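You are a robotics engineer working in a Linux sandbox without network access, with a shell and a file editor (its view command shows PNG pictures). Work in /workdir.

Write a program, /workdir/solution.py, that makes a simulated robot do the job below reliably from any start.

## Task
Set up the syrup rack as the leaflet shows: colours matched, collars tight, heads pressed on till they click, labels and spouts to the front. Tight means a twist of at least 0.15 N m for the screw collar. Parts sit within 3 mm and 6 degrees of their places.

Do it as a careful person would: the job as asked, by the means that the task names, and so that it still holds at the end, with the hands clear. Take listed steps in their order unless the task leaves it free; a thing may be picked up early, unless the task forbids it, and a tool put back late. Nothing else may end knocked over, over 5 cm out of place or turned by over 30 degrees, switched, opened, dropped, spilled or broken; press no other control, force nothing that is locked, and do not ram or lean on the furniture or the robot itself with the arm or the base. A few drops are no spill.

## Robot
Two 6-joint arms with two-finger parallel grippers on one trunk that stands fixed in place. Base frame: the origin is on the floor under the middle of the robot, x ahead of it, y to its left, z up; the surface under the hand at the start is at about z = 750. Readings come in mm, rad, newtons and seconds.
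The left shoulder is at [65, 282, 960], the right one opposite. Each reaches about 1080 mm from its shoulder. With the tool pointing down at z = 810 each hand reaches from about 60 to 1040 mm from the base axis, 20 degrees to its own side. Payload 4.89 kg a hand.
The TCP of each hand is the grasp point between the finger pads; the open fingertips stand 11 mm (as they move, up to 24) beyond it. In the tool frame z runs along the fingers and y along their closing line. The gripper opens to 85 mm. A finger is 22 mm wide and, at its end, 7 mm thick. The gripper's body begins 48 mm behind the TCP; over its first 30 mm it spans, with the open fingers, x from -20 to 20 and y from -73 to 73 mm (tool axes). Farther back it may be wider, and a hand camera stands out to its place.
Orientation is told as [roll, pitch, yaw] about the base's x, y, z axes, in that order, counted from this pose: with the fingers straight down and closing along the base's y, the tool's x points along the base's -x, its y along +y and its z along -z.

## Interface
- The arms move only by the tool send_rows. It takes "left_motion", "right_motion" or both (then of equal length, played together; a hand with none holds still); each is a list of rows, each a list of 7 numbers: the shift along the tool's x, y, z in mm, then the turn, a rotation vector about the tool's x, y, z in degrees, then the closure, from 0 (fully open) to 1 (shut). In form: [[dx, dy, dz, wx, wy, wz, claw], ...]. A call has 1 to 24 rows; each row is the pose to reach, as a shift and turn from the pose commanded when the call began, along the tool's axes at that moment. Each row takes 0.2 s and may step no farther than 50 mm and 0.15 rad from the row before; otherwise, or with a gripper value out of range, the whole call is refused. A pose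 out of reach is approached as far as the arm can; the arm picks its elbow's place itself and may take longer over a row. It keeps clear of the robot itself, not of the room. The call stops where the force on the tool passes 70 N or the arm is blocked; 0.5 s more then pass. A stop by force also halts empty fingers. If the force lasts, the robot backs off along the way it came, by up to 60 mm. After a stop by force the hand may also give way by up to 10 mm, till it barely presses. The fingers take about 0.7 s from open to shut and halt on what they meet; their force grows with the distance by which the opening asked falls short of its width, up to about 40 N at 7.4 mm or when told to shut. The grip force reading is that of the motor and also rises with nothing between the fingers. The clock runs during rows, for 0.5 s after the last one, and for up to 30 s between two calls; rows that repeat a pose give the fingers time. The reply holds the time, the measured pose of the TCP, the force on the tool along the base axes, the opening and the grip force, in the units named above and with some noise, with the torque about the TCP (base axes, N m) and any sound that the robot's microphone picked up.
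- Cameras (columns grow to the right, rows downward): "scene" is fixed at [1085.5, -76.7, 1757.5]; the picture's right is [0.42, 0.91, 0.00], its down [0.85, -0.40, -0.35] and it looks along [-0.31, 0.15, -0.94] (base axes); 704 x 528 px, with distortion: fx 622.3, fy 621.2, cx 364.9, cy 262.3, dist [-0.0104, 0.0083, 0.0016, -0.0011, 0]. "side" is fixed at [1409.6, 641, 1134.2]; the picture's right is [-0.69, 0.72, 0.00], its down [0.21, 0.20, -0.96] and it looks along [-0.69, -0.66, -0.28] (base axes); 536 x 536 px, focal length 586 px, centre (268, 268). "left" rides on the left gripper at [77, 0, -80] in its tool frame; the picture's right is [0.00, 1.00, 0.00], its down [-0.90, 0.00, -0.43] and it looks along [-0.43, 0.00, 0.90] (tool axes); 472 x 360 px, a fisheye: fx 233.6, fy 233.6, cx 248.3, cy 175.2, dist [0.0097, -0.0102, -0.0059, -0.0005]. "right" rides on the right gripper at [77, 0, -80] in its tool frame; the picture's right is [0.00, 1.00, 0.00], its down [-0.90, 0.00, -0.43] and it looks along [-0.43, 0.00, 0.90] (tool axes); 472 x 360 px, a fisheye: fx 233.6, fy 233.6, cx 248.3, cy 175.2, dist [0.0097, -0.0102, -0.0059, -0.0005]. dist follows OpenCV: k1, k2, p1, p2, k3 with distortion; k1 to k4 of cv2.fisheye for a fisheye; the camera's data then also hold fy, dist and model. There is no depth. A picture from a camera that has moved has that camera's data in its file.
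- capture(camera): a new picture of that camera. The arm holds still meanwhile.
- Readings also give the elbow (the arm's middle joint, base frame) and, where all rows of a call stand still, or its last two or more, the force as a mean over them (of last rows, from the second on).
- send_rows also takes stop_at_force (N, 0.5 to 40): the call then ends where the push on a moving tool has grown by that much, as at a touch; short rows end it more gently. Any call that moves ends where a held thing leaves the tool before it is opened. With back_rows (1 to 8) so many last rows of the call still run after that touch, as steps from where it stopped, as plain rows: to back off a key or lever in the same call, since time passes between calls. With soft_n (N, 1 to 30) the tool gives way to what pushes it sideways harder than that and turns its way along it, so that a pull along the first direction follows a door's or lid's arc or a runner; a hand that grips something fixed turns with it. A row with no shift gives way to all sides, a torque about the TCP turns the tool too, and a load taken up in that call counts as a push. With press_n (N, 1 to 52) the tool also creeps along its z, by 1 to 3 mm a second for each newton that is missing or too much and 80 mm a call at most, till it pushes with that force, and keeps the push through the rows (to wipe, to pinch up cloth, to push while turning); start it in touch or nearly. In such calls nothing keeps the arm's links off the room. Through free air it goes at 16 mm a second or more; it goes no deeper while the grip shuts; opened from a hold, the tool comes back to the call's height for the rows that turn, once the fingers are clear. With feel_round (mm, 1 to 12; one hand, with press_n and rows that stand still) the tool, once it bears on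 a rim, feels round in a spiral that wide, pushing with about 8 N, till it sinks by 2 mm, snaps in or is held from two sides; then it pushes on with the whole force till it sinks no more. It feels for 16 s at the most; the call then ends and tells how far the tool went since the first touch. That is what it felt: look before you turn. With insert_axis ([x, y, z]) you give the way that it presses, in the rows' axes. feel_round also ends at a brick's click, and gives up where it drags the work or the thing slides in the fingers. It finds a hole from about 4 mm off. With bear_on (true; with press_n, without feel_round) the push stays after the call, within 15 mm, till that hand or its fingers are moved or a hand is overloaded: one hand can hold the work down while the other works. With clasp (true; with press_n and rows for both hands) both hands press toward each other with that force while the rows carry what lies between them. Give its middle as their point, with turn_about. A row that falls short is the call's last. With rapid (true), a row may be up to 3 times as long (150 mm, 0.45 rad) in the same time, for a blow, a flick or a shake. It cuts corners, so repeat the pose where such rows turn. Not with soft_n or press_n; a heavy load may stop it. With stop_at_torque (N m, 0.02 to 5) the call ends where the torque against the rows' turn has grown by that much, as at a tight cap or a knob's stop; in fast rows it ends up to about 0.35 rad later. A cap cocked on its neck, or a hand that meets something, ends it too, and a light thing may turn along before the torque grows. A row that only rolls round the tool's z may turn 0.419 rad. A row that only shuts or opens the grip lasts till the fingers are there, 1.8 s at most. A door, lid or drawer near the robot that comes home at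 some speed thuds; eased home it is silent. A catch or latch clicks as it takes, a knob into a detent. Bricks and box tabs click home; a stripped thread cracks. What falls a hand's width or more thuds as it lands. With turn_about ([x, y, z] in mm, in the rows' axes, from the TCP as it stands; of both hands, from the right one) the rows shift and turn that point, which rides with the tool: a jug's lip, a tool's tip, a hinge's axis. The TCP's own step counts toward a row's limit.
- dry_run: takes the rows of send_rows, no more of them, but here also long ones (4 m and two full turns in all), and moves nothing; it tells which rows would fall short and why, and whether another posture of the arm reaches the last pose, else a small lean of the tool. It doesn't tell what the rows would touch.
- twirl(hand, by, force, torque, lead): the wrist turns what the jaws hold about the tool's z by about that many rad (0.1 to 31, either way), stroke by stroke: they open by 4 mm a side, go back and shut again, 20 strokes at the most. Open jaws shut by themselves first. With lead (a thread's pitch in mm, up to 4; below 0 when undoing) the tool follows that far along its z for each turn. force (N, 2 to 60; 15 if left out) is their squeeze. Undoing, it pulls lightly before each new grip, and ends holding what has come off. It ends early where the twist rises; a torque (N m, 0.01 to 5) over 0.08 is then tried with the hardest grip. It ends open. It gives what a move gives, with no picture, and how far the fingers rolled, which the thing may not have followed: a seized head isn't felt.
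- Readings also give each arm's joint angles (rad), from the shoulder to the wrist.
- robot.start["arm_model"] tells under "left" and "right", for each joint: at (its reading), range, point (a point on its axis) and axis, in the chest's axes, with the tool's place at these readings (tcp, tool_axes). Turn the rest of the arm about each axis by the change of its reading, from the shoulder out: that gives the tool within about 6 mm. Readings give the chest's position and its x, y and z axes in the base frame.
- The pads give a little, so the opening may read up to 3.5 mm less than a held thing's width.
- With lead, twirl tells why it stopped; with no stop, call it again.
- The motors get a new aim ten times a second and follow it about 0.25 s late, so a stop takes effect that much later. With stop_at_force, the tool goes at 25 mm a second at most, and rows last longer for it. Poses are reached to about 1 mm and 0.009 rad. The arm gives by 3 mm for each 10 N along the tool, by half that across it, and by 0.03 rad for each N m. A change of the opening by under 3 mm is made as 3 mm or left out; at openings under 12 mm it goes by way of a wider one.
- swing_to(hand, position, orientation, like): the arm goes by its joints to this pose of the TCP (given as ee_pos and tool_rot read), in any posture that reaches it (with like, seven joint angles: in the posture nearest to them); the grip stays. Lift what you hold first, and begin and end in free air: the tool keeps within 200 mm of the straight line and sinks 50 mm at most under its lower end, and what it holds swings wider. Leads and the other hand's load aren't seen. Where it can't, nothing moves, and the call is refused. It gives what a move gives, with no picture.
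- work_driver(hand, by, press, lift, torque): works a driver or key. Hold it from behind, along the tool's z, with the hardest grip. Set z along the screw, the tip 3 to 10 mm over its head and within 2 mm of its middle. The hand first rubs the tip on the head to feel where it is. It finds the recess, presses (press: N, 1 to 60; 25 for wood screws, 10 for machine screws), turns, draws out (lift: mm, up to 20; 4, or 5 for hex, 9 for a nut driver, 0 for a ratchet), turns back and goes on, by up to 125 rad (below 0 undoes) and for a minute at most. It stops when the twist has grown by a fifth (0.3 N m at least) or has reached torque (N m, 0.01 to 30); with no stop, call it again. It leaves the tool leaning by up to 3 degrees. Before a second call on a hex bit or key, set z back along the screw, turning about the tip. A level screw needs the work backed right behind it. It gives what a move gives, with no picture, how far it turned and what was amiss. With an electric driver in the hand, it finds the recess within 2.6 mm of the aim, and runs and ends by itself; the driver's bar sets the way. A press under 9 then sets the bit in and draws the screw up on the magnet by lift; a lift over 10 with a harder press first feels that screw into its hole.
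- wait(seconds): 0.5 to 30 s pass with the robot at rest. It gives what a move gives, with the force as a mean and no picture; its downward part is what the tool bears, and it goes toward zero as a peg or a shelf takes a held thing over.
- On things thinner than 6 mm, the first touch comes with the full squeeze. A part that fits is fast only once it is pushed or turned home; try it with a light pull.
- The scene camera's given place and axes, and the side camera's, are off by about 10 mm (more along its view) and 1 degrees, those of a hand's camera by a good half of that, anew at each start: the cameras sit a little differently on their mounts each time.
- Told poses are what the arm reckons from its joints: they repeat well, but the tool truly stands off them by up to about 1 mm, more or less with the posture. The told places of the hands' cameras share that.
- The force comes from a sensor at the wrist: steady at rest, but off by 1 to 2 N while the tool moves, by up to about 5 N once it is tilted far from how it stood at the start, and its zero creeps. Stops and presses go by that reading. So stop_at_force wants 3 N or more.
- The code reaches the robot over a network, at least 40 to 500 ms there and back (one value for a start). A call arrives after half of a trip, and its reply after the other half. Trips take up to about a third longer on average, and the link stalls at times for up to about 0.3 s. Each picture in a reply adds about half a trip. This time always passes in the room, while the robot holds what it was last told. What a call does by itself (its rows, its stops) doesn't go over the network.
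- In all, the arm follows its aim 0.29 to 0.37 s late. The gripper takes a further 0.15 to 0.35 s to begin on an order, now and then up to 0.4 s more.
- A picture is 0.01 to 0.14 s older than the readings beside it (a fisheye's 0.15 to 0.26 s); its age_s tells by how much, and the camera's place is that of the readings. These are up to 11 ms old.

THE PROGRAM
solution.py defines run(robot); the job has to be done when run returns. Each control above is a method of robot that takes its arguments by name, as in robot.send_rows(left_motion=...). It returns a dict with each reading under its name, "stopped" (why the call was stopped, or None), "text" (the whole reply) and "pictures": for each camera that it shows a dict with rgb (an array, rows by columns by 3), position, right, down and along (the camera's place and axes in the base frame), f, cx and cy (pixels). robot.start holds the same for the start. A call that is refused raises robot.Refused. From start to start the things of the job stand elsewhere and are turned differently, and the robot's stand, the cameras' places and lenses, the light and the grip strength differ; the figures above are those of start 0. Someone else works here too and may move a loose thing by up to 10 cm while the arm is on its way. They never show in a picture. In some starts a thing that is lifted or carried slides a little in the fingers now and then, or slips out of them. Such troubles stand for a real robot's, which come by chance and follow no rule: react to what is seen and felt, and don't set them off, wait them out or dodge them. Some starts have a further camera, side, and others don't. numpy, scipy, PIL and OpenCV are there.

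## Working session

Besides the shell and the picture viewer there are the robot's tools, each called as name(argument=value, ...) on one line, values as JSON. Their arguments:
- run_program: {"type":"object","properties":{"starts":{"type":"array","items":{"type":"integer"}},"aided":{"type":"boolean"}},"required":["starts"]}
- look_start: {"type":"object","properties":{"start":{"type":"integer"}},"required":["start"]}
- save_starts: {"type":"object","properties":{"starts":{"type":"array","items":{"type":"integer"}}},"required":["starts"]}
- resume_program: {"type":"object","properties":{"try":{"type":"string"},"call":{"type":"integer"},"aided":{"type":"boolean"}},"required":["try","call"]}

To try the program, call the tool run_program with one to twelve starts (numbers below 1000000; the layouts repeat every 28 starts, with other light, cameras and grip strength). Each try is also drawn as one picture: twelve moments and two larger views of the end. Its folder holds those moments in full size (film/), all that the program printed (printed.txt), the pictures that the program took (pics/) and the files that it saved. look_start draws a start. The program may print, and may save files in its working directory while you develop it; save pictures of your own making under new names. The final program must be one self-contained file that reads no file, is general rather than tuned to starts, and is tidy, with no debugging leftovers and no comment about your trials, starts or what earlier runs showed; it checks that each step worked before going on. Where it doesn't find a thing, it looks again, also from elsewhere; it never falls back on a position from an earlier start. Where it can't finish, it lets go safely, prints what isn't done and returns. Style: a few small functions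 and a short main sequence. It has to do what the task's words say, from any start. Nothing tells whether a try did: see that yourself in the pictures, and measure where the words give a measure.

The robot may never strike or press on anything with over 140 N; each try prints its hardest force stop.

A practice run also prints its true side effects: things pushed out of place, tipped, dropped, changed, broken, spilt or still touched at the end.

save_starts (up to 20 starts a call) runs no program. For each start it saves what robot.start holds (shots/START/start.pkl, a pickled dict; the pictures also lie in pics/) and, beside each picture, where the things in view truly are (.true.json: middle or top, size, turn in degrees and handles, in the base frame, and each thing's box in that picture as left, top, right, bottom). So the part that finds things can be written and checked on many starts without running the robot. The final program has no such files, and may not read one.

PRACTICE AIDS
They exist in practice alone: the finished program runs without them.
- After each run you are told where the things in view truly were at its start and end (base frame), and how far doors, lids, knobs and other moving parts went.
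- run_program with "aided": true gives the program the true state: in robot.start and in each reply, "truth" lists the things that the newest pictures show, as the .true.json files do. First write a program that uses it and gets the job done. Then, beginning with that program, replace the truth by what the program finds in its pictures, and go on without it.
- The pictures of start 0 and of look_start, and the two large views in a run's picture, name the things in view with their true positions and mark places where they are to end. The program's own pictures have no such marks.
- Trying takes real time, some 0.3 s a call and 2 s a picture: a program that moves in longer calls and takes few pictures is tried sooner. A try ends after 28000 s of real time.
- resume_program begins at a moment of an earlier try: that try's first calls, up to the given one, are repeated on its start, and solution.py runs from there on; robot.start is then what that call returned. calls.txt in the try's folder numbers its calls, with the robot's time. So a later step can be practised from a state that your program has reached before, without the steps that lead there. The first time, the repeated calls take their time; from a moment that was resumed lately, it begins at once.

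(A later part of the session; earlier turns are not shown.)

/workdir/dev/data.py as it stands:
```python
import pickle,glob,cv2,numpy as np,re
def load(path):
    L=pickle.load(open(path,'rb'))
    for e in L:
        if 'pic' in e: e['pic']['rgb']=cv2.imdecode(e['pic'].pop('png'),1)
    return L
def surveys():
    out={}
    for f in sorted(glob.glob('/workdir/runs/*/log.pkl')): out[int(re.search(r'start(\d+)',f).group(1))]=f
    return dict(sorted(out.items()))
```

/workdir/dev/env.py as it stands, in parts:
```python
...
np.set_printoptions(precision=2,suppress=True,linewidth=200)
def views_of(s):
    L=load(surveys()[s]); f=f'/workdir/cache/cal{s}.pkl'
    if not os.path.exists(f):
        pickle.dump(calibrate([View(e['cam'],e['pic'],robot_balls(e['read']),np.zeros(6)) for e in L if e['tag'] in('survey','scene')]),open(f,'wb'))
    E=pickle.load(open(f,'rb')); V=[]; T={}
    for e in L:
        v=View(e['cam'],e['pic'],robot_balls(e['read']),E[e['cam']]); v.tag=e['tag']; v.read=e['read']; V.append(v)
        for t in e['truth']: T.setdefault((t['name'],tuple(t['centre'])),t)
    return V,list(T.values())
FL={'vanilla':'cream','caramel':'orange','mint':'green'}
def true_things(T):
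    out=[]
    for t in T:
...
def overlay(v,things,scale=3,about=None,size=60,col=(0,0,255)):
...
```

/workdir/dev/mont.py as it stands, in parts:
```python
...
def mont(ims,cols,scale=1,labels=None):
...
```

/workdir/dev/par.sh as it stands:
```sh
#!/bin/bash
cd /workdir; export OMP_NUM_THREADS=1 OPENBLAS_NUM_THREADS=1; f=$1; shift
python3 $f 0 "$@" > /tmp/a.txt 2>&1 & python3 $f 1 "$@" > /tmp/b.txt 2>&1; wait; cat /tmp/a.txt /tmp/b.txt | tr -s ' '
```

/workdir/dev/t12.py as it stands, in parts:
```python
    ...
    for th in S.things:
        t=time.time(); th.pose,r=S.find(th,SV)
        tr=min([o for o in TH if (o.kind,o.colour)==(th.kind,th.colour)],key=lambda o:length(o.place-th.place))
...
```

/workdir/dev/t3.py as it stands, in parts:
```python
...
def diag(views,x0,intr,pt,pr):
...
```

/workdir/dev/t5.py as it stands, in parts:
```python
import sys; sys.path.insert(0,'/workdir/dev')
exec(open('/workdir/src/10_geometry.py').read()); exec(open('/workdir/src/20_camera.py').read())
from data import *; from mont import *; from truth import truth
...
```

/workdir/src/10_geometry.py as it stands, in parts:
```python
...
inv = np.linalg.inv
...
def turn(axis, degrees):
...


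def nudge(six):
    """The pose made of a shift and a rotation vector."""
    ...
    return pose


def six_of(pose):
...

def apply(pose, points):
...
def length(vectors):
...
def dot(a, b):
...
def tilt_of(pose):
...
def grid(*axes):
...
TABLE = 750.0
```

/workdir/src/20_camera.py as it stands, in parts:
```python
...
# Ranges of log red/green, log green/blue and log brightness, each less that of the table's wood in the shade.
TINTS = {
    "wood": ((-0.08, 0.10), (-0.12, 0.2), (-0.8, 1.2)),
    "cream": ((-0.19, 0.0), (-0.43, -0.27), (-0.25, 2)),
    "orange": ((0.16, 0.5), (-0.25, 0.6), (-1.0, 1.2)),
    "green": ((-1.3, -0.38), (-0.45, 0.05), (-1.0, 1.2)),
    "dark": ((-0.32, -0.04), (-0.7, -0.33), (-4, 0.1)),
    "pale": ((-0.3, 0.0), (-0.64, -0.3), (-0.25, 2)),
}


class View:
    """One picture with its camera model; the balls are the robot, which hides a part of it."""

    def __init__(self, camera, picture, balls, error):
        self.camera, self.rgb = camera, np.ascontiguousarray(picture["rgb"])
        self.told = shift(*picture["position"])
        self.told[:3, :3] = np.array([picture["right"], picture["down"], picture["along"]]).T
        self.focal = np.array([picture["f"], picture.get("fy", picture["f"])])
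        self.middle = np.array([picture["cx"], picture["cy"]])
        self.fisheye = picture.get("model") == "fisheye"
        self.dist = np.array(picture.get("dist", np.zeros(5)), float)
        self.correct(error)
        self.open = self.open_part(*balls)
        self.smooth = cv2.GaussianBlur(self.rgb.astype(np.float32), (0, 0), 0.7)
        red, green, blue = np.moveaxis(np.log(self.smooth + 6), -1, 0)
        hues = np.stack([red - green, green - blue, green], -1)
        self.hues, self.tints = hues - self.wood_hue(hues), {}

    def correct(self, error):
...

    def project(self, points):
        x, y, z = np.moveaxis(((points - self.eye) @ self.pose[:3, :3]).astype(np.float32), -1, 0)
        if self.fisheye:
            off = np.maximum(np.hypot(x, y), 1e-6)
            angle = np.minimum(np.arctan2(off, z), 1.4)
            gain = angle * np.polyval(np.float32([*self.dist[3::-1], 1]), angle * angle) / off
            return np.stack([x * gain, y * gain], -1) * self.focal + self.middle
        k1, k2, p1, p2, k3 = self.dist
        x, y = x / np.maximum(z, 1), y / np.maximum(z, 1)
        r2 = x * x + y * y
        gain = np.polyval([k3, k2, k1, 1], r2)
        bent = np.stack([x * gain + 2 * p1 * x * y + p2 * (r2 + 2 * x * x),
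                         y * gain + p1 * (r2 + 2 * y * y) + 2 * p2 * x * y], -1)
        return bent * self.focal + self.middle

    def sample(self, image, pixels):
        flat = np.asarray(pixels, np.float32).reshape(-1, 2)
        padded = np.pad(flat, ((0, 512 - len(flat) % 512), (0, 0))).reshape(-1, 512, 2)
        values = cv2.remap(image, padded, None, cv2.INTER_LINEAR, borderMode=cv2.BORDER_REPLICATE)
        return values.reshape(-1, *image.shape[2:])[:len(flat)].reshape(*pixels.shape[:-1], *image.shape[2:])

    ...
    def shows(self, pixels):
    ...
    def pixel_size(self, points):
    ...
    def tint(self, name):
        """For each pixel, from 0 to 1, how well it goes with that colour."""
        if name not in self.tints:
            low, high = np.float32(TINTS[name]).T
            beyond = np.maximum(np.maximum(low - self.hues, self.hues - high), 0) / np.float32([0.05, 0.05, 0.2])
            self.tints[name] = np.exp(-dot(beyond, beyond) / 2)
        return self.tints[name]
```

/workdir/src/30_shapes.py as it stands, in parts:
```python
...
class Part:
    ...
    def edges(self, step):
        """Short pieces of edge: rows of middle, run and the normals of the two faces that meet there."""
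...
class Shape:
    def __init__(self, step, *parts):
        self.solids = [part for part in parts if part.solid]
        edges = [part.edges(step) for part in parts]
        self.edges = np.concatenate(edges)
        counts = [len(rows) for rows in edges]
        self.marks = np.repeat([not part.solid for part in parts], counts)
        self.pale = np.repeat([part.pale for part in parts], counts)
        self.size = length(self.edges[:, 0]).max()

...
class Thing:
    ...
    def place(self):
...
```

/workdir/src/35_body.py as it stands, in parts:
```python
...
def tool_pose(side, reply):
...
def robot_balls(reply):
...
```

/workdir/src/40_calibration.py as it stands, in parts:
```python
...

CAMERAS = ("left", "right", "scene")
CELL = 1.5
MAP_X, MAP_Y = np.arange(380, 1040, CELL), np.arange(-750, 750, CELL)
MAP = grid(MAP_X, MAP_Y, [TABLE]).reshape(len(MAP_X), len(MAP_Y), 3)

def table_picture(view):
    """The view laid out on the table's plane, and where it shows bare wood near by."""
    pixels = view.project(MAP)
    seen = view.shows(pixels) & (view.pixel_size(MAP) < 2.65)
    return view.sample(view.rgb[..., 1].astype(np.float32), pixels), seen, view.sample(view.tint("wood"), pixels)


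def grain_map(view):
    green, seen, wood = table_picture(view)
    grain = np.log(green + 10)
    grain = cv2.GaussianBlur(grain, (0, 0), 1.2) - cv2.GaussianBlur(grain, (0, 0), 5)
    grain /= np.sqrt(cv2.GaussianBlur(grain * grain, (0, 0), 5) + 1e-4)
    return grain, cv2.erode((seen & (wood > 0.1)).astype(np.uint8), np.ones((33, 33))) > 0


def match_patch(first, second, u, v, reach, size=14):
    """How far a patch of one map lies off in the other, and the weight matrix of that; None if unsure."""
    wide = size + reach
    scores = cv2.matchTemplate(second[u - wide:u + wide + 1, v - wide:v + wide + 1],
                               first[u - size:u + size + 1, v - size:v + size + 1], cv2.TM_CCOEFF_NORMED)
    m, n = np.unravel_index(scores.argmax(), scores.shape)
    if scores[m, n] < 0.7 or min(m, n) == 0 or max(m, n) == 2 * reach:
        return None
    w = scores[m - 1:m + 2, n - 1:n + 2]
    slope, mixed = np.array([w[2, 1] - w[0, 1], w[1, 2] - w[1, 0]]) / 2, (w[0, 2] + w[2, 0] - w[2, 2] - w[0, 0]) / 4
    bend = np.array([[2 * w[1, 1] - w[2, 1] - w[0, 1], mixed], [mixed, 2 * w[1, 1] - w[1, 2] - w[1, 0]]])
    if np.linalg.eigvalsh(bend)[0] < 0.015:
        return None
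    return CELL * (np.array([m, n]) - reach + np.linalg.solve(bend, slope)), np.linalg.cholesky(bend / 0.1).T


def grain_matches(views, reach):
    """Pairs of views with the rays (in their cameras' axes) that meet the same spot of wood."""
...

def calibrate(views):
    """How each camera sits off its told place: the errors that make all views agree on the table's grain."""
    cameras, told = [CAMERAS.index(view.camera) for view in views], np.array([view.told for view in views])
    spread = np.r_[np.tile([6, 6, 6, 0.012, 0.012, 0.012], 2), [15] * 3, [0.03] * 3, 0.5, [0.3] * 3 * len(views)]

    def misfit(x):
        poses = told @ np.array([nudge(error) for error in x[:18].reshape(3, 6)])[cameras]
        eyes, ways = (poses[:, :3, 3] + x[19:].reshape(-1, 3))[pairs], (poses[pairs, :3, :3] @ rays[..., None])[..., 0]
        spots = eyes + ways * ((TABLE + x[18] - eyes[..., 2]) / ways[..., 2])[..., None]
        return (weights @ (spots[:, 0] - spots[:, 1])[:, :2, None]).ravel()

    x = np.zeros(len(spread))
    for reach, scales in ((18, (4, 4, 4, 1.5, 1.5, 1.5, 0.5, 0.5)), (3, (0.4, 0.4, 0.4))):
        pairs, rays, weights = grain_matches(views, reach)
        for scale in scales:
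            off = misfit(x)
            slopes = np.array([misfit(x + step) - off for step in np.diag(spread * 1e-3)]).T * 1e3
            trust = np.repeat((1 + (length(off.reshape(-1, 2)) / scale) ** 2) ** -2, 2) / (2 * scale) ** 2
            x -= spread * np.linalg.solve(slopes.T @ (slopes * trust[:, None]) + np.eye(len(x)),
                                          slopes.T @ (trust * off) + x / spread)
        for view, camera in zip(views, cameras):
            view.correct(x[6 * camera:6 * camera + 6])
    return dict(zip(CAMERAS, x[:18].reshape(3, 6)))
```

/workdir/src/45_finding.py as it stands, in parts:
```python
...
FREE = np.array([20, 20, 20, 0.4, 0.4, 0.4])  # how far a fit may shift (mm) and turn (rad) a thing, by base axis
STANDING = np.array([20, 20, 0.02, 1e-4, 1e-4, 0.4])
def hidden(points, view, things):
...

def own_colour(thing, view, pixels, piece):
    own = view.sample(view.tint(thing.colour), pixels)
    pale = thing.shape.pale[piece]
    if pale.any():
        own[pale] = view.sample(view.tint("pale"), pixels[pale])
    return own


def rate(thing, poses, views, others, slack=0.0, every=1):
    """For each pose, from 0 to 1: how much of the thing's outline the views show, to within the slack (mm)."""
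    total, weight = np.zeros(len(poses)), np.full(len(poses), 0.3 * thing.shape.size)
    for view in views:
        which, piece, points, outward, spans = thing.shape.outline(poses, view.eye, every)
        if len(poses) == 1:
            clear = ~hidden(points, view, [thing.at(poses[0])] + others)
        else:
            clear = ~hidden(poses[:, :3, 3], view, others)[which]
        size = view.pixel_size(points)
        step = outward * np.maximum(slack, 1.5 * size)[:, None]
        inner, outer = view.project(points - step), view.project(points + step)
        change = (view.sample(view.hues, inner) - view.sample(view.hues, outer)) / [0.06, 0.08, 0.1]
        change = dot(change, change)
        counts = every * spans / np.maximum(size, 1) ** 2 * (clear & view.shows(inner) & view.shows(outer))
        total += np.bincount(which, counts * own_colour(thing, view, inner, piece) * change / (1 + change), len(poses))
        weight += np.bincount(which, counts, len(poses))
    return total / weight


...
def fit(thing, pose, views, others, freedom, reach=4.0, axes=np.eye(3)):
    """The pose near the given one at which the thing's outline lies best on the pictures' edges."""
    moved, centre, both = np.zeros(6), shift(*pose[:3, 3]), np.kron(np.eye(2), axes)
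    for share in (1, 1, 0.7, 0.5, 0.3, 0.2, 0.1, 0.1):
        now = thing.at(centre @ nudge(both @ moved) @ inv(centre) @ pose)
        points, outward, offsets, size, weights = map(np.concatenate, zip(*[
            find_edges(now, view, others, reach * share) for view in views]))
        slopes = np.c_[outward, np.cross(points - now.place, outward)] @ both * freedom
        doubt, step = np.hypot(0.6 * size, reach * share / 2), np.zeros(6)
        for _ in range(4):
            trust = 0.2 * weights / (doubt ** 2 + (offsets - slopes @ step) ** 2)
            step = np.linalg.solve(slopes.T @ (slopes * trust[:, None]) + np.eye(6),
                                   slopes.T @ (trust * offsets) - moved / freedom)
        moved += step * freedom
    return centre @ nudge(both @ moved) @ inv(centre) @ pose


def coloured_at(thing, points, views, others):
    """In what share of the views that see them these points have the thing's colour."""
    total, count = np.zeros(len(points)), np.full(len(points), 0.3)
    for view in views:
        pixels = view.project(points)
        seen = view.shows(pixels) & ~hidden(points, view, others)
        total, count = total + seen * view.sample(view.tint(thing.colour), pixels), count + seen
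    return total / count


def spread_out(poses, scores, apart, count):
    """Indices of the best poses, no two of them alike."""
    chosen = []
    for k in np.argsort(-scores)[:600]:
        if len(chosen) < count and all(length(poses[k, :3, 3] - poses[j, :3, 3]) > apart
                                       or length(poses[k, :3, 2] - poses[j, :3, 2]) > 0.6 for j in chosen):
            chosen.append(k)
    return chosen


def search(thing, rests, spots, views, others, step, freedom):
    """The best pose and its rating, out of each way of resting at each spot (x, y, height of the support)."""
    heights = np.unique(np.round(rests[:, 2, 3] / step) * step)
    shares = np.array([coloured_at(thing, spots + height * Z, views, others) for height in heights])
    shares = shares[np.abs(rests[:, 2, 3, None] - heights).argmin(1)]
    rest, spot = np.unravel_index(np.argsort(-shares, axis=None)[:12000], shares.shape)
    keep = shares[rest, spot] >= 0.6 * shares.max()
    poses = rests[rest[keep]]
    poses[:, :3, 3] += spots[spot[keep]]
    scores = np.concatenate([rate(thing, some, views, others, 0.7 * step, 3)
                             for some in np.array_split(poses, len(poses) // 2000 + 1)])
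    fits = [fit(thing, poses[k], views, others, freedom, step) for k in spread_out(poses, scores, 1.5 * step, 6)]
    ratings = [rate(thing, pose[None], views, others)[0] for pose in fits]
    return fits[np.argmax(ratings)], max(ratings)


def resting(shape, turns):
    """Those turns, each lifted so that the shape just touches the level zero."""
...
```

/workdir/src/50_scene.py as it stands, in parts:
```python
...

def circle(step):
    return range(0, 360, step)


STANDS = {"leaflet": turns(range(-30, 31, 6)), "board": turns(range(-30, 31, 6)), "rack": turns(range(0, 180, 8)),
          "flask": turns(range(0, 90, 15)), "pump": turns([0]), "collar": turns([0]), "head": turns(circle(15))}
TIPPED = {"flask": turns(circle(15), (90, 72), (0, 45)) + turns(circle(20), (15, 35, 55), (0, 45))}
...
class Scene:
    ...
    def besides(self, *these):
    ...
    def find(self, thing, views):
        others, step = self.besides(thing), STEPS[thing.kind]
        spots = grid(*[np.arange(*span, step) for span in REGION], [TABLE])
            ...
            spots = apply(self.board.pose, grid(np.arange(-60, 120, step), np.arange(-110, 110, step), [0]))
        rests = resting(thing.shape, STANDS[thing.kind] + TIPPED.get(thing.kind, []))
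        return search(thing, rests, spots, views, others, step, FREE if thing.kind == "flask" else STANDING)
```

```bash
cd /workdir && python3 - <<'E'
s=open('src/45_finding.py').read()
a=s.index('def coloured_at'); b=s.index('def spread_out')
s=s[:a]+'''def stands_out(thing, points, views, others):
    """In what share of the views that see them these points have the thing's colour, and other colours around."""
    total, count = np.zeros(len(points)), np.full(len(points), 0.3)
    ring = np.array([turn(Z, angle)[:2, 0] for angle in circle(60)])
    for view in views:
        pixels = view.project(points)
        seen = np.flatnonzero(view.shows(pixels))
        seen = seen[~hidden(points[seen], view, others)]
        around = pixels[seen, None] + ring * (thing.shape.girth / view.pixel_size(points[seen]))[:, None, None]
        total[seen] += view.sample(view.tint(thing.colour), pixels[seen]) * view.differ(pixels[seen, None], around).mean(1)
        count[seen] += 1
    return total / count


'''+s[b:]
s=s.replace('''        change = (view.sample(view.hues, inner) - view.sample(view.hues, outer)) / [0.06, 0.08, 0.1]
        change = dot(change, change)
''','').replace("* change / (1 + change), len(poses))","* view.differ(inner, outer), len(poses))")
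s=s.replace('''    heights = np.unique(np.round(rests[:, 2, 3] / step) * step)
    shares = np.array([coloured_at(thing, spots + height * Z, views, others) for height in heights])
    shares = shares[np.abs(rests[:, 2, 3, None] - heights).argmin(1)]
''','''    cores = apply(rests, thing.shape.core[None])[:, 0]
    heights, level = np.unique(np.round(cores[:, 2] / step) * step, return_inverse=True)
    shares = np.array([stands_out(thing, spots + height * Z, views, others) for height in heights])[level]
''').replace("0.6 * shares.max()","0.5 * shares.max()").replace("poses[:, :3, 3] += spots[spot[keep]]","poses[:, :3, 3] += spots[spot[keep]] - cores[rest[keep]] * (X + Y)")
open('src/45_finding.py','w').write(s)
s=open('src/20_camera.py').read()
a=s.index('TINTS = {'); b=s.index('class View')
s=s[:a]+'''TINTS = {
    "wood": [((-0.08, 0.10), (-0.12, 0.2), (-0.8, 1.2))],
    "cream": [((-0.19, 0.0), (-0.43, -0.27), (-0.25, 2))],
    "orange": [((0.16, 0.5), (-0.25, 0.6), (-1.0, 1.2))],
    "green": [((-1.3, -0.38), (-0.45, 0.05), (-1.0, 1.2))],
    "dark": [((-0.34, -0.04), (-0.72, -0.33), (-4, -0.4)), ((-0.17, -0.02), (-0.48, -0.3), (-4, 0.4))],
    "pale": [((-0.3, 0.0), (-0.64, -0.3), (-0.25, 2))],
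}


'''+s[b:]
s=s.replace('''            low, high = np.float32(TINTS[name]).T
''','''            low, high = np.moveaxis(np.float32(TINTS[name]), -1, 0)[:, :, None, None]
''').replace("np.exp(-dot(beyond, beyond) / 2)","np.exp(-dot(beyond, beyond).min(0) / 2)")
s+='''
    def differ(self, these, those):
        """From 0 to 1: how plainly the colours at these pixels differ from those."""
        change = (self.sample(self.hues, these) - self.sample(self.hues, those)) / np.float32([0.06, 0.08, 0.1])
        return 1 - 1 / (1 + dot(change, change))
'''
open('src/20_camera.py','w').write(s)
s=open('src/30_shapes.py').read()
s=s.replace('''    def __init__(self, step, *parts):
''','''    """Parts, with a point that shows the thing's colour from all sides and the girth (mm) that it has there."""

    def __init__(self, step, core, girth, *parts):
        self.core, self.girth = np.array(core, float), girth
''')
for k,c in dict(rack='(0, 0, 10), 70',flask='(0, 0, -42), 42',pump='(0, 0, 0), 14',collar='(0, 0, 0), 25',head='(0, 0, 6), 18',board='(0, 0, 0), 170',leaflet='(0, 0, 0), 260').items():
    import re; s=re.sub(r'("%s": Shape\(\d+, )'%k,r'\g<1>%s, '%c,s)
open('src/30_shapes.py','w').write(s)
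s=open('src/50_scene.py').read(); c='''def circle(step):
    return range(0, 360, step)


'''
open('src/50_scene.py','w').write(s.replace(c,''))
s=open('src/10_geometry.py').read(); open('src/10_geometry.py','w').write(s.replace('DOWN = ',c+'DOWN = '))
E
dev/par.sh dev/t12.py
```

```text
0 l78 b84 r89 f74 f67 f76 p76 p66 p71 c94 c94 c93 h89 h70 h79 37s
2 l87 b84 r91 f74 f65 f79 p78 p69 p73 c94 c91 c87 h91 h76 h78 36s
4 l89 b81 r91 f68 f69 f79 p78 p68 p71 c95 c94 c92 h89 h74 h61[cream 109 155] 38s
6 l89 b76 r91 f80 f72 f83 p73 p58 p67 c92 c89 c89 h70 h76 h62[cream 1 -15] 40s
8 l88 b83 r91 f72 f63 f77 p77 p53 p65 c88 c80 c74[dark 10 0] h57 h57 h59[cream 189 -22] 34s
10 l81 b84 r91 f60 f42[orange 368 104] f82 p80 p68 p76 c91 c91 c89 h90 h68 h78 32s
12 l84 b83 r90 f67 f62 f90 p75 p63 p70 c95 c95 c95 h89 h69 h72 31s
14 l82 b83 r89 f71 f70 f89 p77 p66 p71 c95 c95 c94 h90 h74 h81 33s
16 l88 b83 r91 f77 f68 f82 p77 p70 p71 c95 c94 c92 h88 h76 h72[cream 1 -15] 36s
20 l87 b85 r90 f63 f69 f81 p78 p73 p72 c96 c95 c96 h92 h81 h80 31s
22 l86 b82 r71 f65 f80 f81 p61 p55 p63 c92 c92 c92 h76 h62 h75 31s
25 l85 b70 r88 f73 f78 f78 p56 p57 p57 c86 c85 c81 h58 h60 h58[cream 108 -83] 30s
27 l90 b84 r93 f81 f84 f79 p78 p64 p75 c94 c91 c94 h67 h75 h67[cream 2 -13] 30s
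1 l90 b83 r90 f74 f68 f81 p79 p69 p73 c95 c94 c95 h91 h78 h81 36s
3 l88 b81 r92 f70 f83 f79 p76 p69 p70 c95 c93 c95 h87 h71 h69[cream 2 -14] 41s
5 l88 b81 r90 f76 f74 f80 p76 p57 p72 c95 c95 c95 h69 h72 h78 38s
7 l82 b75 r84 f61 f65 f74 p69 p58 p65 c83 c83 c78 h76 h56 h68 38s
9 l91 b82 r91 f76 f72 f78 p78 p68 p70 c93 c91 c91 h90 h76 h79 33s
11 l89 b81 r82 f73 f71[orange 5 5] f77 p60 p57 p64 c90 c89 c88 h71 h60 h69 34s
13 l88 b82 r89 f79 f69 f79 p75 p67 p71 c94 c93 c89 h85 h70 h69[cream 1 -12] 33s
15 l88 b82 r87 f75 f72 f88 p78 p69 p71 c95 c95 c95 h91 h77 h82 32s
19 l84 b79 r86 f73 f69 f77 p75 p71 p71 c92 c92 c92 h86 h72 h75 36s
21 l84 b80 r89 f63 f61 f77 p78 p72 p71 c91 c90 c89 h86 h69 h78 35s
23 l86 b82 r87 f65 f81 f76 p75 p66 p70 c93 c93 c92 h89 h69 h76 29s
26 l80 b69 r74 f81 f75 f76 p51 p59 p58 c89 c86 c85 h52 h68 h57[cream 23 2] 30s
```

```bash
cd /workdir && cat > dev/t8.py <<'E'
exec(open('/workdir/dev/env.py').read())
ims=[]
for s,kind,col,sz,sc in ((10,'flask','orange',45,2),(16,'head','cream',22,4),(13,'head','cream',22,4),(4,'head','cream',22,4),(26,'head','cream',22,4)):
    V,T=views_of(s); TH=true_things(T); th=[t for t in TH if t.kind==kind and t.colour==col][0]; S=Scene()
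    for t,p in zip(S.things,pickle.load(open(f'cache/found{s}.pkl','rb'))): t.pose=p
    f=[t for t in S.things if t.kind==kind and t.colour==col][0]; SV=[v for v in V if v.tag in('scene','survey')]
    P=fit(th,th.pose,SV,S.besides(f),FREE if kind=='flask' else STANDING); print(s,th.t['centre'],rate(th,P[None],SV,S.besides(f)),six_of(inv(th.pose)@P)*[1,1,1,57,57,57])
    for v in (V[:7]+V[8:11] if kind=='flask' else [V[0]]+V[-9:]): ims.append(overlay(v,[f] if length(f.place-th.place)<30 else [],sc,th.place,sz))
cv2.imwrite('view/a.png',mont(ims,10))
E
python3 dev/t8.py
```

```text
10 [959.0, -187.0, 825.0] [0.64] [-0.05  1.74  0.22  0.95 -0.2   0.29]
16 [724.0, 339.0, 768.0] [0.69] [-0.21  0.51  0.   -0.   -0.   -0.33]
13 [744.0, 332.0, 768.0] [0.64] [ 1.18  0.82  0.   -0.    0.    0.93]
4 [744.0, 232.0, 768.0] [0.46] [ 2.45  0.07 -0.    0.   -0.   -1.37]
26 [796.0, 329.0, 768.0] [0.53] [-1.57  2.49 -0.   -0.    0.    0.21]
```

View /workdir/view/a.png

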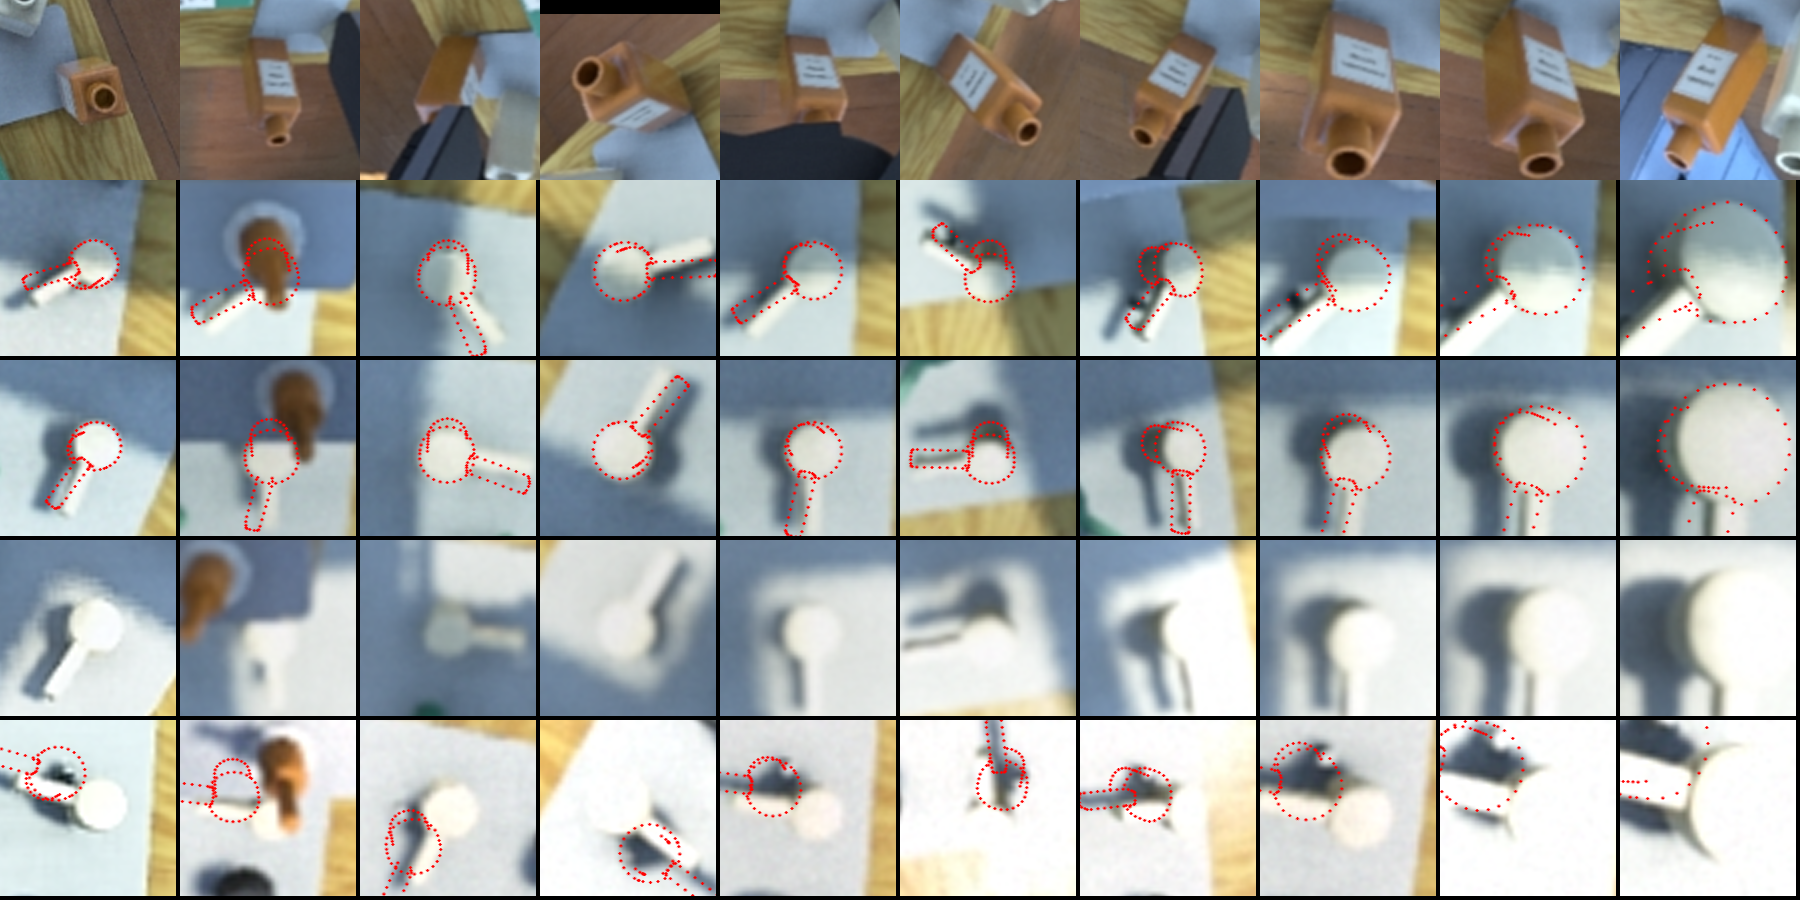

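```bash
cd /workdir && python3 - <<'E'
s=open('src/20_camera.py').read()
a=s.index('    def differ')
s=s[:a]+'''    def change(self, these, those, colour=None):
        """The squared difference of colours, in just visible steps; from a thing of that colour outward, if given."""
        change = (self.sample(self.hues, these) - self.sample(self.hues, those)) / np.float32([0.04, 0.05, 0.05])
        wrong_way = change[..., 2] * BRIGHTER.get(colour, 0) < 0
        return dot(change, change) * np.where(wrong_way, 0.02 if colour else 1, 1) + wrong_way * dot(change[..., :2], change[..., :2]) * 0.1
'''
s=s.replace('''

class View''','''BRIGHTER = {"cream": 1}


class View''',1).replace('}\nBRIGHTER','}\nBRIGHTER')
open('src/20_camera.py','w').write(s)
s=open('src/45_finding.py').read()
s=s.replace('''        total += np.bincount(which, counts * own_colour(thing, view, inner, piece) * view.differ(inner, outer), len(poses))
''','''        middle, along = (inner + outer) / 2, (inner - outer)[:, ::-1] * [0.5, -0.5]
        across = view.change(inner, outer, thing.colour if thing.kind == "head" else None)
        plain = across / (1 + across + 2 * view.change(middle + along, middle - along))
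        total += np.bincount(which, counts * own_colour(thing, view, inner, piece) * plain, len(poses))
''')
s=s.replace('''        total[seen] += view.sample(view.tint(thing.colour), pixels[seen]) * view.differ(pixels[seen, None], around).mean(1)
''','''        change = view.change(pixels[seen, None], around, thing.colour if thing.kind == "head" else None)
        total[seen] += view.sample(view.tint(thing.colour), pixels[seen]) * (change / (3 + change)).mean(1)
''')
s=s.replace('''    cores = apply(rests, thing.shape.core[None])[:, 0]
''','''    cores = apply(rests, thing.shape.cores).reshape(-1, 3)
    rests = np.repeat(rests, len(thing.shape.cores), 0)
''').replace("0.5 * shares.max()","0.4 * shares.max()").replace(":12000]",":8000]")
s=s.replace('''    fits = [fit(thing, poses[k], views, others, freedom, step) for k in spread_out(poses, scores, 1.5 * step, 6)]
''','''    fits = [fit(thing, poses[k], views, others, freedom, step) for k in spread_out(poses, scores, 1.5 * step, 5)]
''')
s=s.replace('''def own_colour''','''def showing(thing, points, views):
    """The views that have any of these places in sight, and near enough to show the thing's shape."""
    return [view for view in views
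            if (view.shows(view.project(points)) & (view.pixel_size(points) < thing.shape.girth / 6)).any()]


def own_colour''')
s=s.replace('''    for view in views:
        which, piece''','''    for view in showing(thing, apply(poses[::50], thing.shape.edges[::7, 0]).reshape(-1, 3), views):
        which, piece''')
s=s.replace('''    moved, centre, both =''','''    views = showing(thing, apply(pose, thing.shape.edges[::7, 0]), views)
    if not views:
        return pose
    moved, centre, both =''')
open('src/45_finding.py','w').write(s)
s=open('src/30_shapes.py').read()
s=s.replace("self.core, self.girth = np.array(core, float), girth","self.cores, self.girth = np.outer(cores, Z), girth").replace("step, core, girth","step, cores, girth").replace("with a point that shows the thing's colour from all sides and the girth (mm) that it has there","with heights on the axis at which the thing shows its colour, and a radius (mm) that lies outside it there")
for a,b in (('(0, 0, 10), 70','[10], 70'),('(0, 0, -42), 42','[-42, 42], 42'),('(0, 0, 0), 14','[0], 16'),('(0, 0, 0), 25','[0], 25'),('(0, 0, 6), 18','[7], 18'),('(0, 0, 0), 170','[0], 170'),('(0, 0, 0), 260','[0], 260')): s=s.replace(a,b)
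open('src/30_shapes.py','w').write(s)
s=open('src/50_scene.py').read()
a=s.index('        rests = resting')
s=s[:a]+'''        return max((search(thing, resting(thing.shape, ways[thing.kind]), spots, views, others, step,
                           FREE if thing.kind == "flask" else STANDING) for ways in (STANDS, TIPPED) if thing.kind in ways),
                   key=lambda found: found[1])
'''
open('src/50_scene.py','w').write(s)
s=open('dev/t12.py').read().replace("S.find(th,SV)","S.find(th,SV+(V[-2:] if th.kind in('head','collar') else []))")
open('dev/t12.py','w').write(s)
E
dev/par.sh dev/t12.py
```

```text
0 l80 b83 r86 f67 f57 f72 p67 p57 p64 c94 c94 c92 h77 h66 h69 33s
2 l86 b82 r89 f67 f55 f74 p66 p57 p65 c93 c91 c86 h79 h67 h66 32s
4 l90 b81 r89 f61 f62 f77 p69 p59 p65 c95 c94 c88 h78 h69 h40[cream 5 -0] 36s
6 l88 b74 r89 f73 f63 f77 p64 p48 p54 c85 c85 c84 h61 h64 h52 37s
8 l87 b80 r88 f65 f55 f73 p66 p42 p52 c83 c78 c73 h58 h57 h49 35s
10 l84 b82 r89 f54 f51 f75 p68 p55 p66 c92 c92 c91 h78 h66 h63 34s
12 l86 b82 r88 f62 f54 f85 p67 p53 p62 c95 c95 c94 h78 h66 h66 34s
14 l81 b82 r85 f65 f60 f84 p67 p56 p63 c94 c93 c93 h78 h66 h71 32s
16 l88 b81 r89 f70 f60 f78 p68 p60 p64 c95 c92 c89 h76 h70 h58 33s
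20 l87 b83 r87 f57 f61 f78 p69 p62 p65 c95 c95 c95 h79 h71 h69 32s
22 l87 b79 r68 f56 f73 f76[cream 512 89] p49 p44 p50 c90 c88 c88 h70 h64 h60 33s
25 l83 b68 r85 f63 f67 f73 p47 p45 p48 c82 c82 c76 h56 h60 h40 35s
27 l89 b80 r90 f74 f78 f76 p70 p51 p66 c93 c84 c84 h60 h69 h56 34s
1 l90 b82 r88 f67 f60 f75 p69 p57 p67 c95 c94 c94 h78 h68 h72 32s
3 l89 b80 r90 f63 f76 f76 p67 p60 p65 c94 c90 c89 h77 h65 h49 36s
5 l89 b79 r88 f69 f65 f75 p66 p48 p64 c95 c94 c93 h61 h66 h62 35s
7 l82 b74 r81 f54 f56 f68 p60 p48 p58 c86 c86 c84 h72 h59 h61 34s
9 l90 b81 r88 f68 f65 f75 p69 p58 p64 c93 c92 c91 h79 h71 h70 34s
11 l90 b80 r80 f64 f58 f73 p50 p46 p54 c86 c84 c82 h65 h58 h65 36s
13 l88 b81 r86 f70 f60 f74 p67 p56 p65 c94 c91 c85 h72 h66 h62 36s
15 l88 b82 r83 f66 f63 f84 p69 p58 p66 c95 c95 c94 h79 h68 h71 33s
19 l83 b78 r84 f65 f61 f72 p66 p61 p64 c89 c86 c86 h74 h67 h59 33s
21 l85 b80 r85 f58 f53 f70 p67 p61 p63 c91 c90 c90 h75 h63 h69 32s
23 l88 b81 r83 f56 f71 f69 p65 p56 p62 c92 c92 c92 h77 h64 h65 32s
26 l79 b67 r71 f72 f66 f72 p42 p46 p48 c86 c83 c82 h55 h57 h38 35s
```

```bash
cd /workdir && cat > dev/t8.py <<'E'
exec(open('/workdir/dev/env.py').read())
ims=[];lab=[]
for s in surveys():
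    P=pickle.load(open(f'cache/found{s}.pkl','rb')); S=Scene()
    for t,p in zip(S.things,P): t.pose=p
    fs=[f for f in S.flasks.values() if tilt_of(f.pose)>4]
    if not fs: continue
    V,T=views_of(s)
    for f in fs:
        print(s,f.colour,f.place.round(),round(tilt_of(f.pose)),f.pose[2,:2].round(2),'low %.1f'%apply(f.pose,f.shape.edges[:,0])[:,2].min(),end=' | ')
        for v in (V[0],[v for v in V if FL.get(v.tag.split()[0])==f.colour][0] if length(f.place-[700,-200,780])<400 else V[-6]): ims.append(cv2.resize(overlay(v,[f],2,f.place,70 if v.fisheye else 55),(200,200),interpolation=cv2.INTER_AREA)); lab.append(s)
cv2.imwrite('view/a.png',mont(ims,8,1,lab))
E
python3 dev/t8.py | tr -s ' '
```

```text
0 orange [ 636. -237. 817.] 40 [-0.64 0.02] low 748.8 | 3 green [ 798. -487. 776.] 92 [-1. 0.03] low 749.4 | 3 orange [ 695. -479. 775.] 91 [-1. -0.01] low 749.2 | 7 green [ 729. -285. 776.] 92 [-1. -0.08] low 748.6 | 10 green [ 828. -287. 775.] 91 [-1. -0.02] low 749.5 | 10 cream [924. -77. 823.] 10 [-0.1 0.14] low 751.1 | 11 green [ 651. -117. 775.] 90 [-1. 0.04] low 749.8 | 11 orange [ 737. -319. 824.] 12 [ 0.17 -0.11] low 750.6 | 12 green [ 745. -333. 776.] 91 [-1. -0.03] low 750.1 | 12 cream [ 591. -323. 776.] 91 [-1. 0.01] low 750.5 | 14 green [ 673. -331. 775.] 91 [-1. 0.03] low 749.1 | 14 orange [ 531. -180. 819.] 36 [-0.59 0.01] low 749.3 | 14 cream [709. -56. 788.] 77 [-0.98 0.02] low 749.1 | 15 cream [ 689. -105. 798.] 67 [-0.92 0. ] low 748.8 | 19 green [ 788. -156. 785.] 90 [-0.82 -0.57] low 752.6 | 21 green [ 801. -479. 775.] 92 [-1. -0.03] low 748.8 | 22 green [772. -42. 808.] 61 [-0.87 -0.02] low 752.7 | 22 orange [ 679. -279. 774.] 90 [-1. 0.] low 749.4 | 22 cream [605. 240. 763.] 89 [-0.86 0.51] low 730.7 | 23 orange [ 728. -143. 786.] 78 [-0.98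 0.02] low 747.7 | 23 cream [ 959. -440. 775.] 91 [-1. 0.01] low 749.8 | 25 orange [ 621. -149. 775.] 89 [-1. 0.01] low 749.2 | 26 orange [629. -94. 774.] 90 [-1. -0.01] low 748.7 | 27 orange [ 528. -319. 785.] 82 [-0.99 -0.07] low 750.5 | 
```

View /workdir/view/a.png

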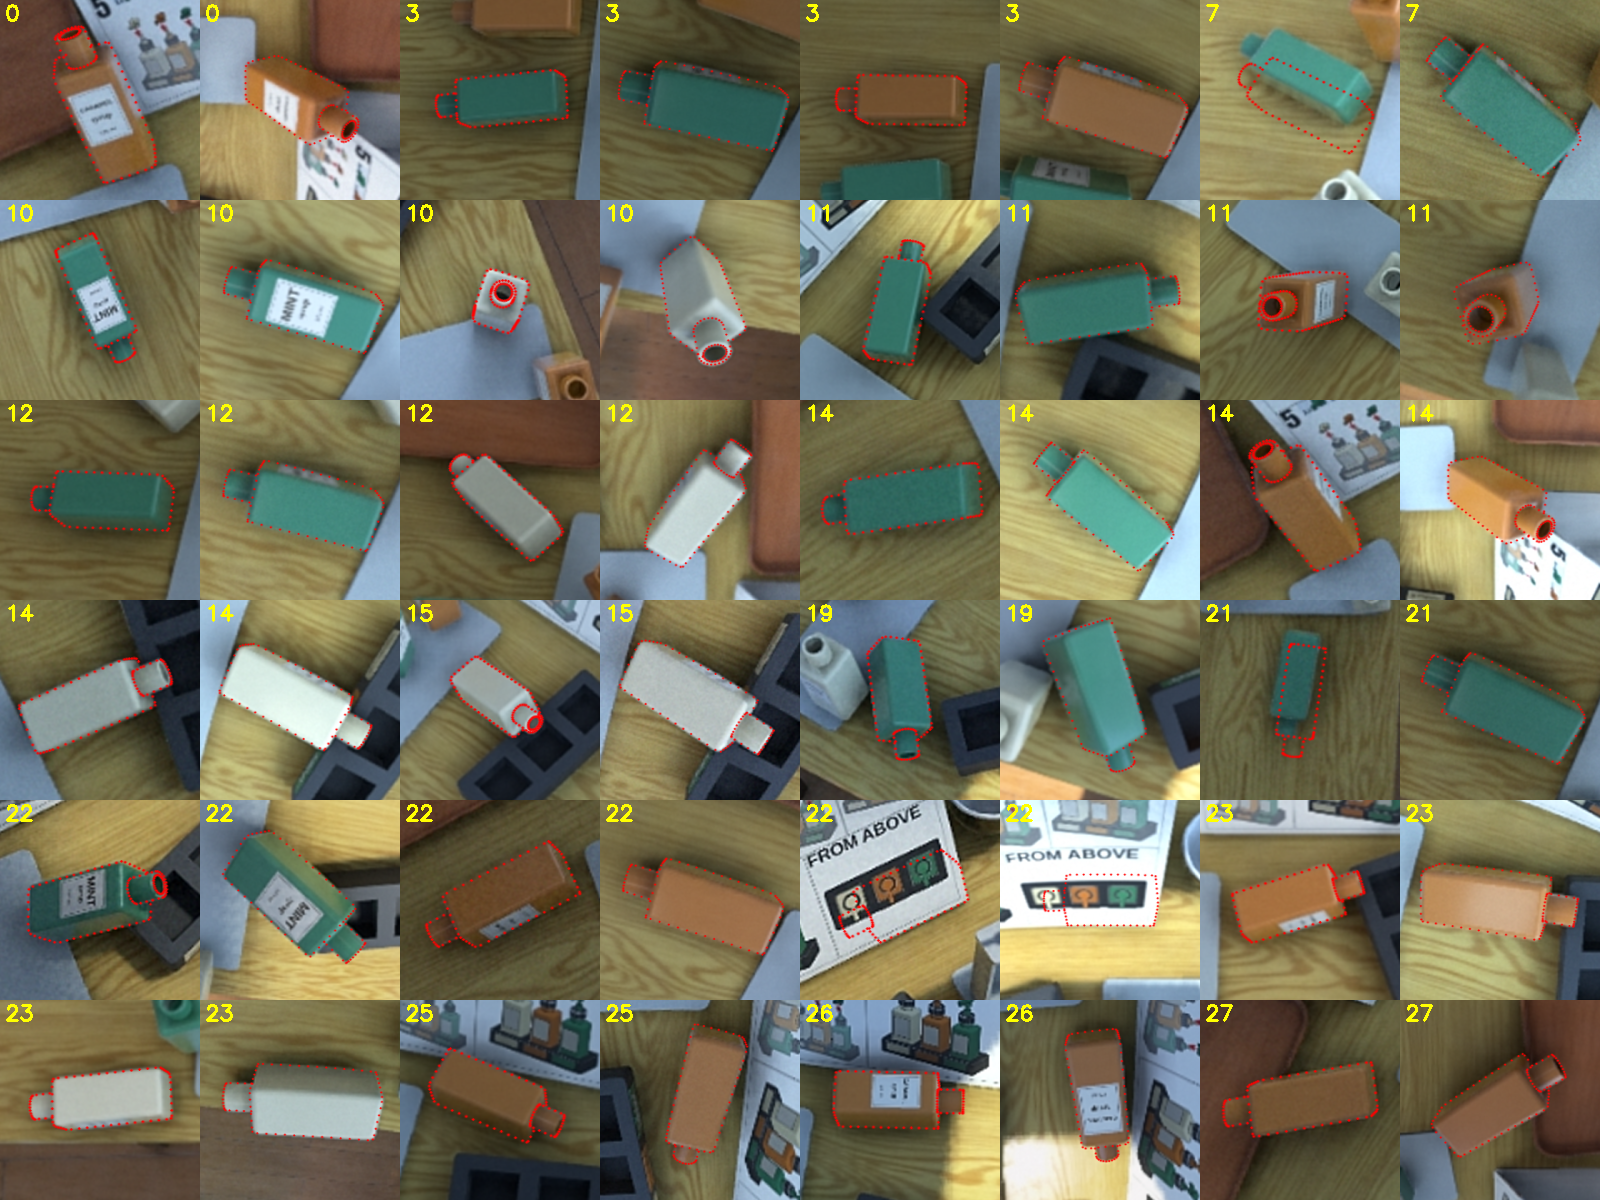

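```bash
cd /workdir && python3 - <<'E'
s=open('src/20_camera.py').read()
a=s.index('    def project'); b=s.index('    def sample')
s=s[:a]+'''    def project(self, points):
        x, y, z = np.moveaxis(((points - self.eye) @ self.pose[:3, :3]).astype(np.float32), -1, 0)
        off = np.maximum(np.hypot(x, y), 1e-6)
        angle = np.minimum(np.arctan2(off, z), 1.4)
        gain = angle * np.polyval(self.bend, angle * angle) / off
        return np.stack([x * gain, y * gain], -1) * self.focal + self.middle

'''+s[b:]
s=s.replace('''        self.fisheye = picture.get("model") == "fisheye"
        self.dist = np.array(picture.get("dist", np.zeros(5)), float)
''','''        self.bend = np.float32([*picture["dist"][3::-1], 1])
''').replace('def __init__(self, camera, picture, balls, error):\n        self.camera, self.rgb = camera, np','def __init__(self, picture, balls, error):\n        self.rgb = np').replace("One picture with its camera model","One picture of a hand's fisheye camera")
open('src/20_camera.py','w').write(s)
s=open('src/40_calibration.py').read()
s=s.replace('CAMERAS = ("left", "right", "scene")\n','')
a=s.index('def table_picture'); b=s.index('def match_patch')
s=s[:a]+'''def grain_map(view):
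    """The view's fine pattern laid out on the table's plane, and where that is bare wood seen from near by."""
    pixels = view.project(MAP)
    grain = np.log(view.sample(view.rgb[..., 1].astype(np.float32), pixels) + 10)
    grain = cv2.GaussianBlur(grain, (0, 0), 1.2) - cv2.GaussianBlur(grain, (0, 0), 5)
    grain /= np.sqrt(cv2.GaussianBlur(grain * grain, (0, 0), 5) + 1e-4)
    good = view.shows(pixels) & (view.pixel_size(MAP) < 2.65) & (view.sample(view.tint("wood"), pixels) > 0.1)
    return grain, cv2.erode(good.astype(np.uint8), np.ones((33, 33))) > 0


'''+s[b:]
a=s.index('def calibrate')
s=s[:a]+'''def calibrate(views):
    """How a hand's camera sits off its told place: the error that makes its views agree on the table's grain."""
    told = np.array([view.told for view in views])
    spread = np.r_[[8] * 3, [0.012] * 3, 0.5, [0.2] * 3 * len(views)]  # the camera, the table's height, each view

    def misfit(x):
        poses = told @ nudge(x[:6])
        eyes, ways = (poses[:, :3, 3] + x[7:].reshape(-1, 3))[pairs], (poses[pairs, :3, :3] @ rays[..., None])[..., 0]
        spots = eyes + ways * ((TABLE + x[6] - eyes[..., 2]) / ways[..., 2])[..., None]
        return (weights @ (spots[:, 0] - spots[:, 1])[:, :2, None]).ravel()

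    x = np.zeros(len(spread))
    for reach, scales in ((24, (8, 4, 4, 1.5, 1.5, 1.5, 0.5, 0.5)), (8, (1.5, 1, 0.5)), (3, (0.4, 0.4, 0.4))):
        pairs, rays, weights = grain_matches(views, reach)
        for scale in scales:
            off = misfit(x)
            slopes = np.array([misfit(x + step) - off for step in np.diag(spread * 1e-3)]).T * 1e3
            trust = np.repeat((1 + (length(off.reshape(-1, 2)) / scale) ** 2) ** -2, 2) / (2 * scale) ** 2
            x -= spread * np.linalg.solve(slopes.T @ (slopes * trust[:, None]) + np.eye(len(x)),
                                          slopes.T @ (trust * off) + x / spread)
        for view in views:
            view.correct(x[:6])
    return x[:6]
'''
open('src/40_calibration.py','w').write(s)
s=open('src/45_finding.py').read()
s=s.replace('''    ratings = [rate(thing, pose[None], views, others)[0] for pose in fits]
''','''    ratings = [rate(thing, pose[None], views, others)[0] * has_room(thing, pose, others) for pose in fits]
''').replace('''def spread_out''','''def has_room(thing, pose, others):
    points = apply(pose, thing.shape.edges[:, 0])
    inside = np.any([points[:, 2] < TABLE - 6] + [other.gap(points) < -1 for other in others], 0)
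    return inside.mean() < 0.1 and all(other.gap(pose[None, :3, 3])[0] > 0.3 * thing.shape.girth for other in others)


def spread_out''')
open('src/45_finding.py','w').write(s)
s=open('dev/env.py').read()
a=s.index('def views_of'); b=s.index('FL=')
s=s[:a]+'''def views_of(s):
    L=load(surveys()[s]); f=f'/workdir/cache/cal{s}.pkl'; T={}
    for e in L:
        for t in e['truth']: T.setdefault((t['name'],tuple(t['centre'])),t)
    L=L[1:]
    if not os.path.exists(f):
        pickle.dump({c:calibrate([View(e['pic'],robot_balls(e['read']),np.zeros(6)) for e in L if e['tag']=='survey' and e['cam']==c]) for c in SIDES},open(f,'wb'))
    E=pickle.load(open(f,'rb')); V=[]
    for e in L:
        v=View(e['pic'],robot_balls(e['read']),E[e['cam']]); v.tag=e['tag']; v.read=e['read']; v.camera=e['cam']; V.append(v)
    return V,list(T.values())
'''+s[b:]
open('dev/env.py','w').write(s)
E
rm cache/cal*; cat > dev/t13.py <<'E'
exec(open('/workdir/dev/env.py').read())
ims=[]
for s in list(surveys())[int(sys.argv[1])::2]:
    V,T=views_of(s)
    for c in SIDES:
        vs=[v for v in V if v.camera==c]; A=0
        for v in vs:
            P=grid(np.arange(-30,-0,.25),np.arange(32,62,.25),[11]).reshape(120,120,3); T_=tool_pose(c,v.read); out=[]
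            for m in(-1,1):
                Q=np.stack([np.full((120,120),11.),m*P[...,1],P[...,0]+18],-1)
                out.append(v.sample(v.rgb.astype(np.float32),v.project(apply(T_,Q)))[::-1,::m])
            A=A+np.hstack(out)/len(vs)
        ims.append(A)
pickle.dump(ims,open(f'cache/pads{sys.argv[1]}.pkl','wb'))
E
dev/par.sh dev/t13.py; python3 - <<'E'
exec(open('/workdir/dev/env.py').read())
I=pickle.load(open('cache/pads0.pkl','rb'))+pickle.load(open('cache/pads1.pkl','rb'))
G=[np.log(i[...,0]+10) for i in I]; G=[np.hypot(cv2.Sobel(g,-1,1,0,ksize=7),cv2.Sobel(g,-1,0,1,ksize=7)) for g in G]; M=np.mean(G,0); out=[]
for g in G:
    r=[]
    for a in(0,120):
        sc=cv2.matchTemplate(g[:,a:a+120],M[12:-12,a+12:a+108],cv2.TM_CCOEFF_NORMED); r+=list((np.array(np.unravel_index(sc.argmax(),sc.shape))-12)*.25)
    out.append([(r[0]+r[2])/2,(r[1]+r[3])/2,r[3]-r[1]])
out=np.array(out); print(out.std(0),np.abs(out).max(0))
cv2.imwrite('view/a.png',mont([np.clip(i*1.5,0,255).astype(np.uint8)[...,::-1] for i in I[:12]],6))
E
```

```text
[0.88 0.57 0.9 ] [2.25 1.25 2.  ]
```

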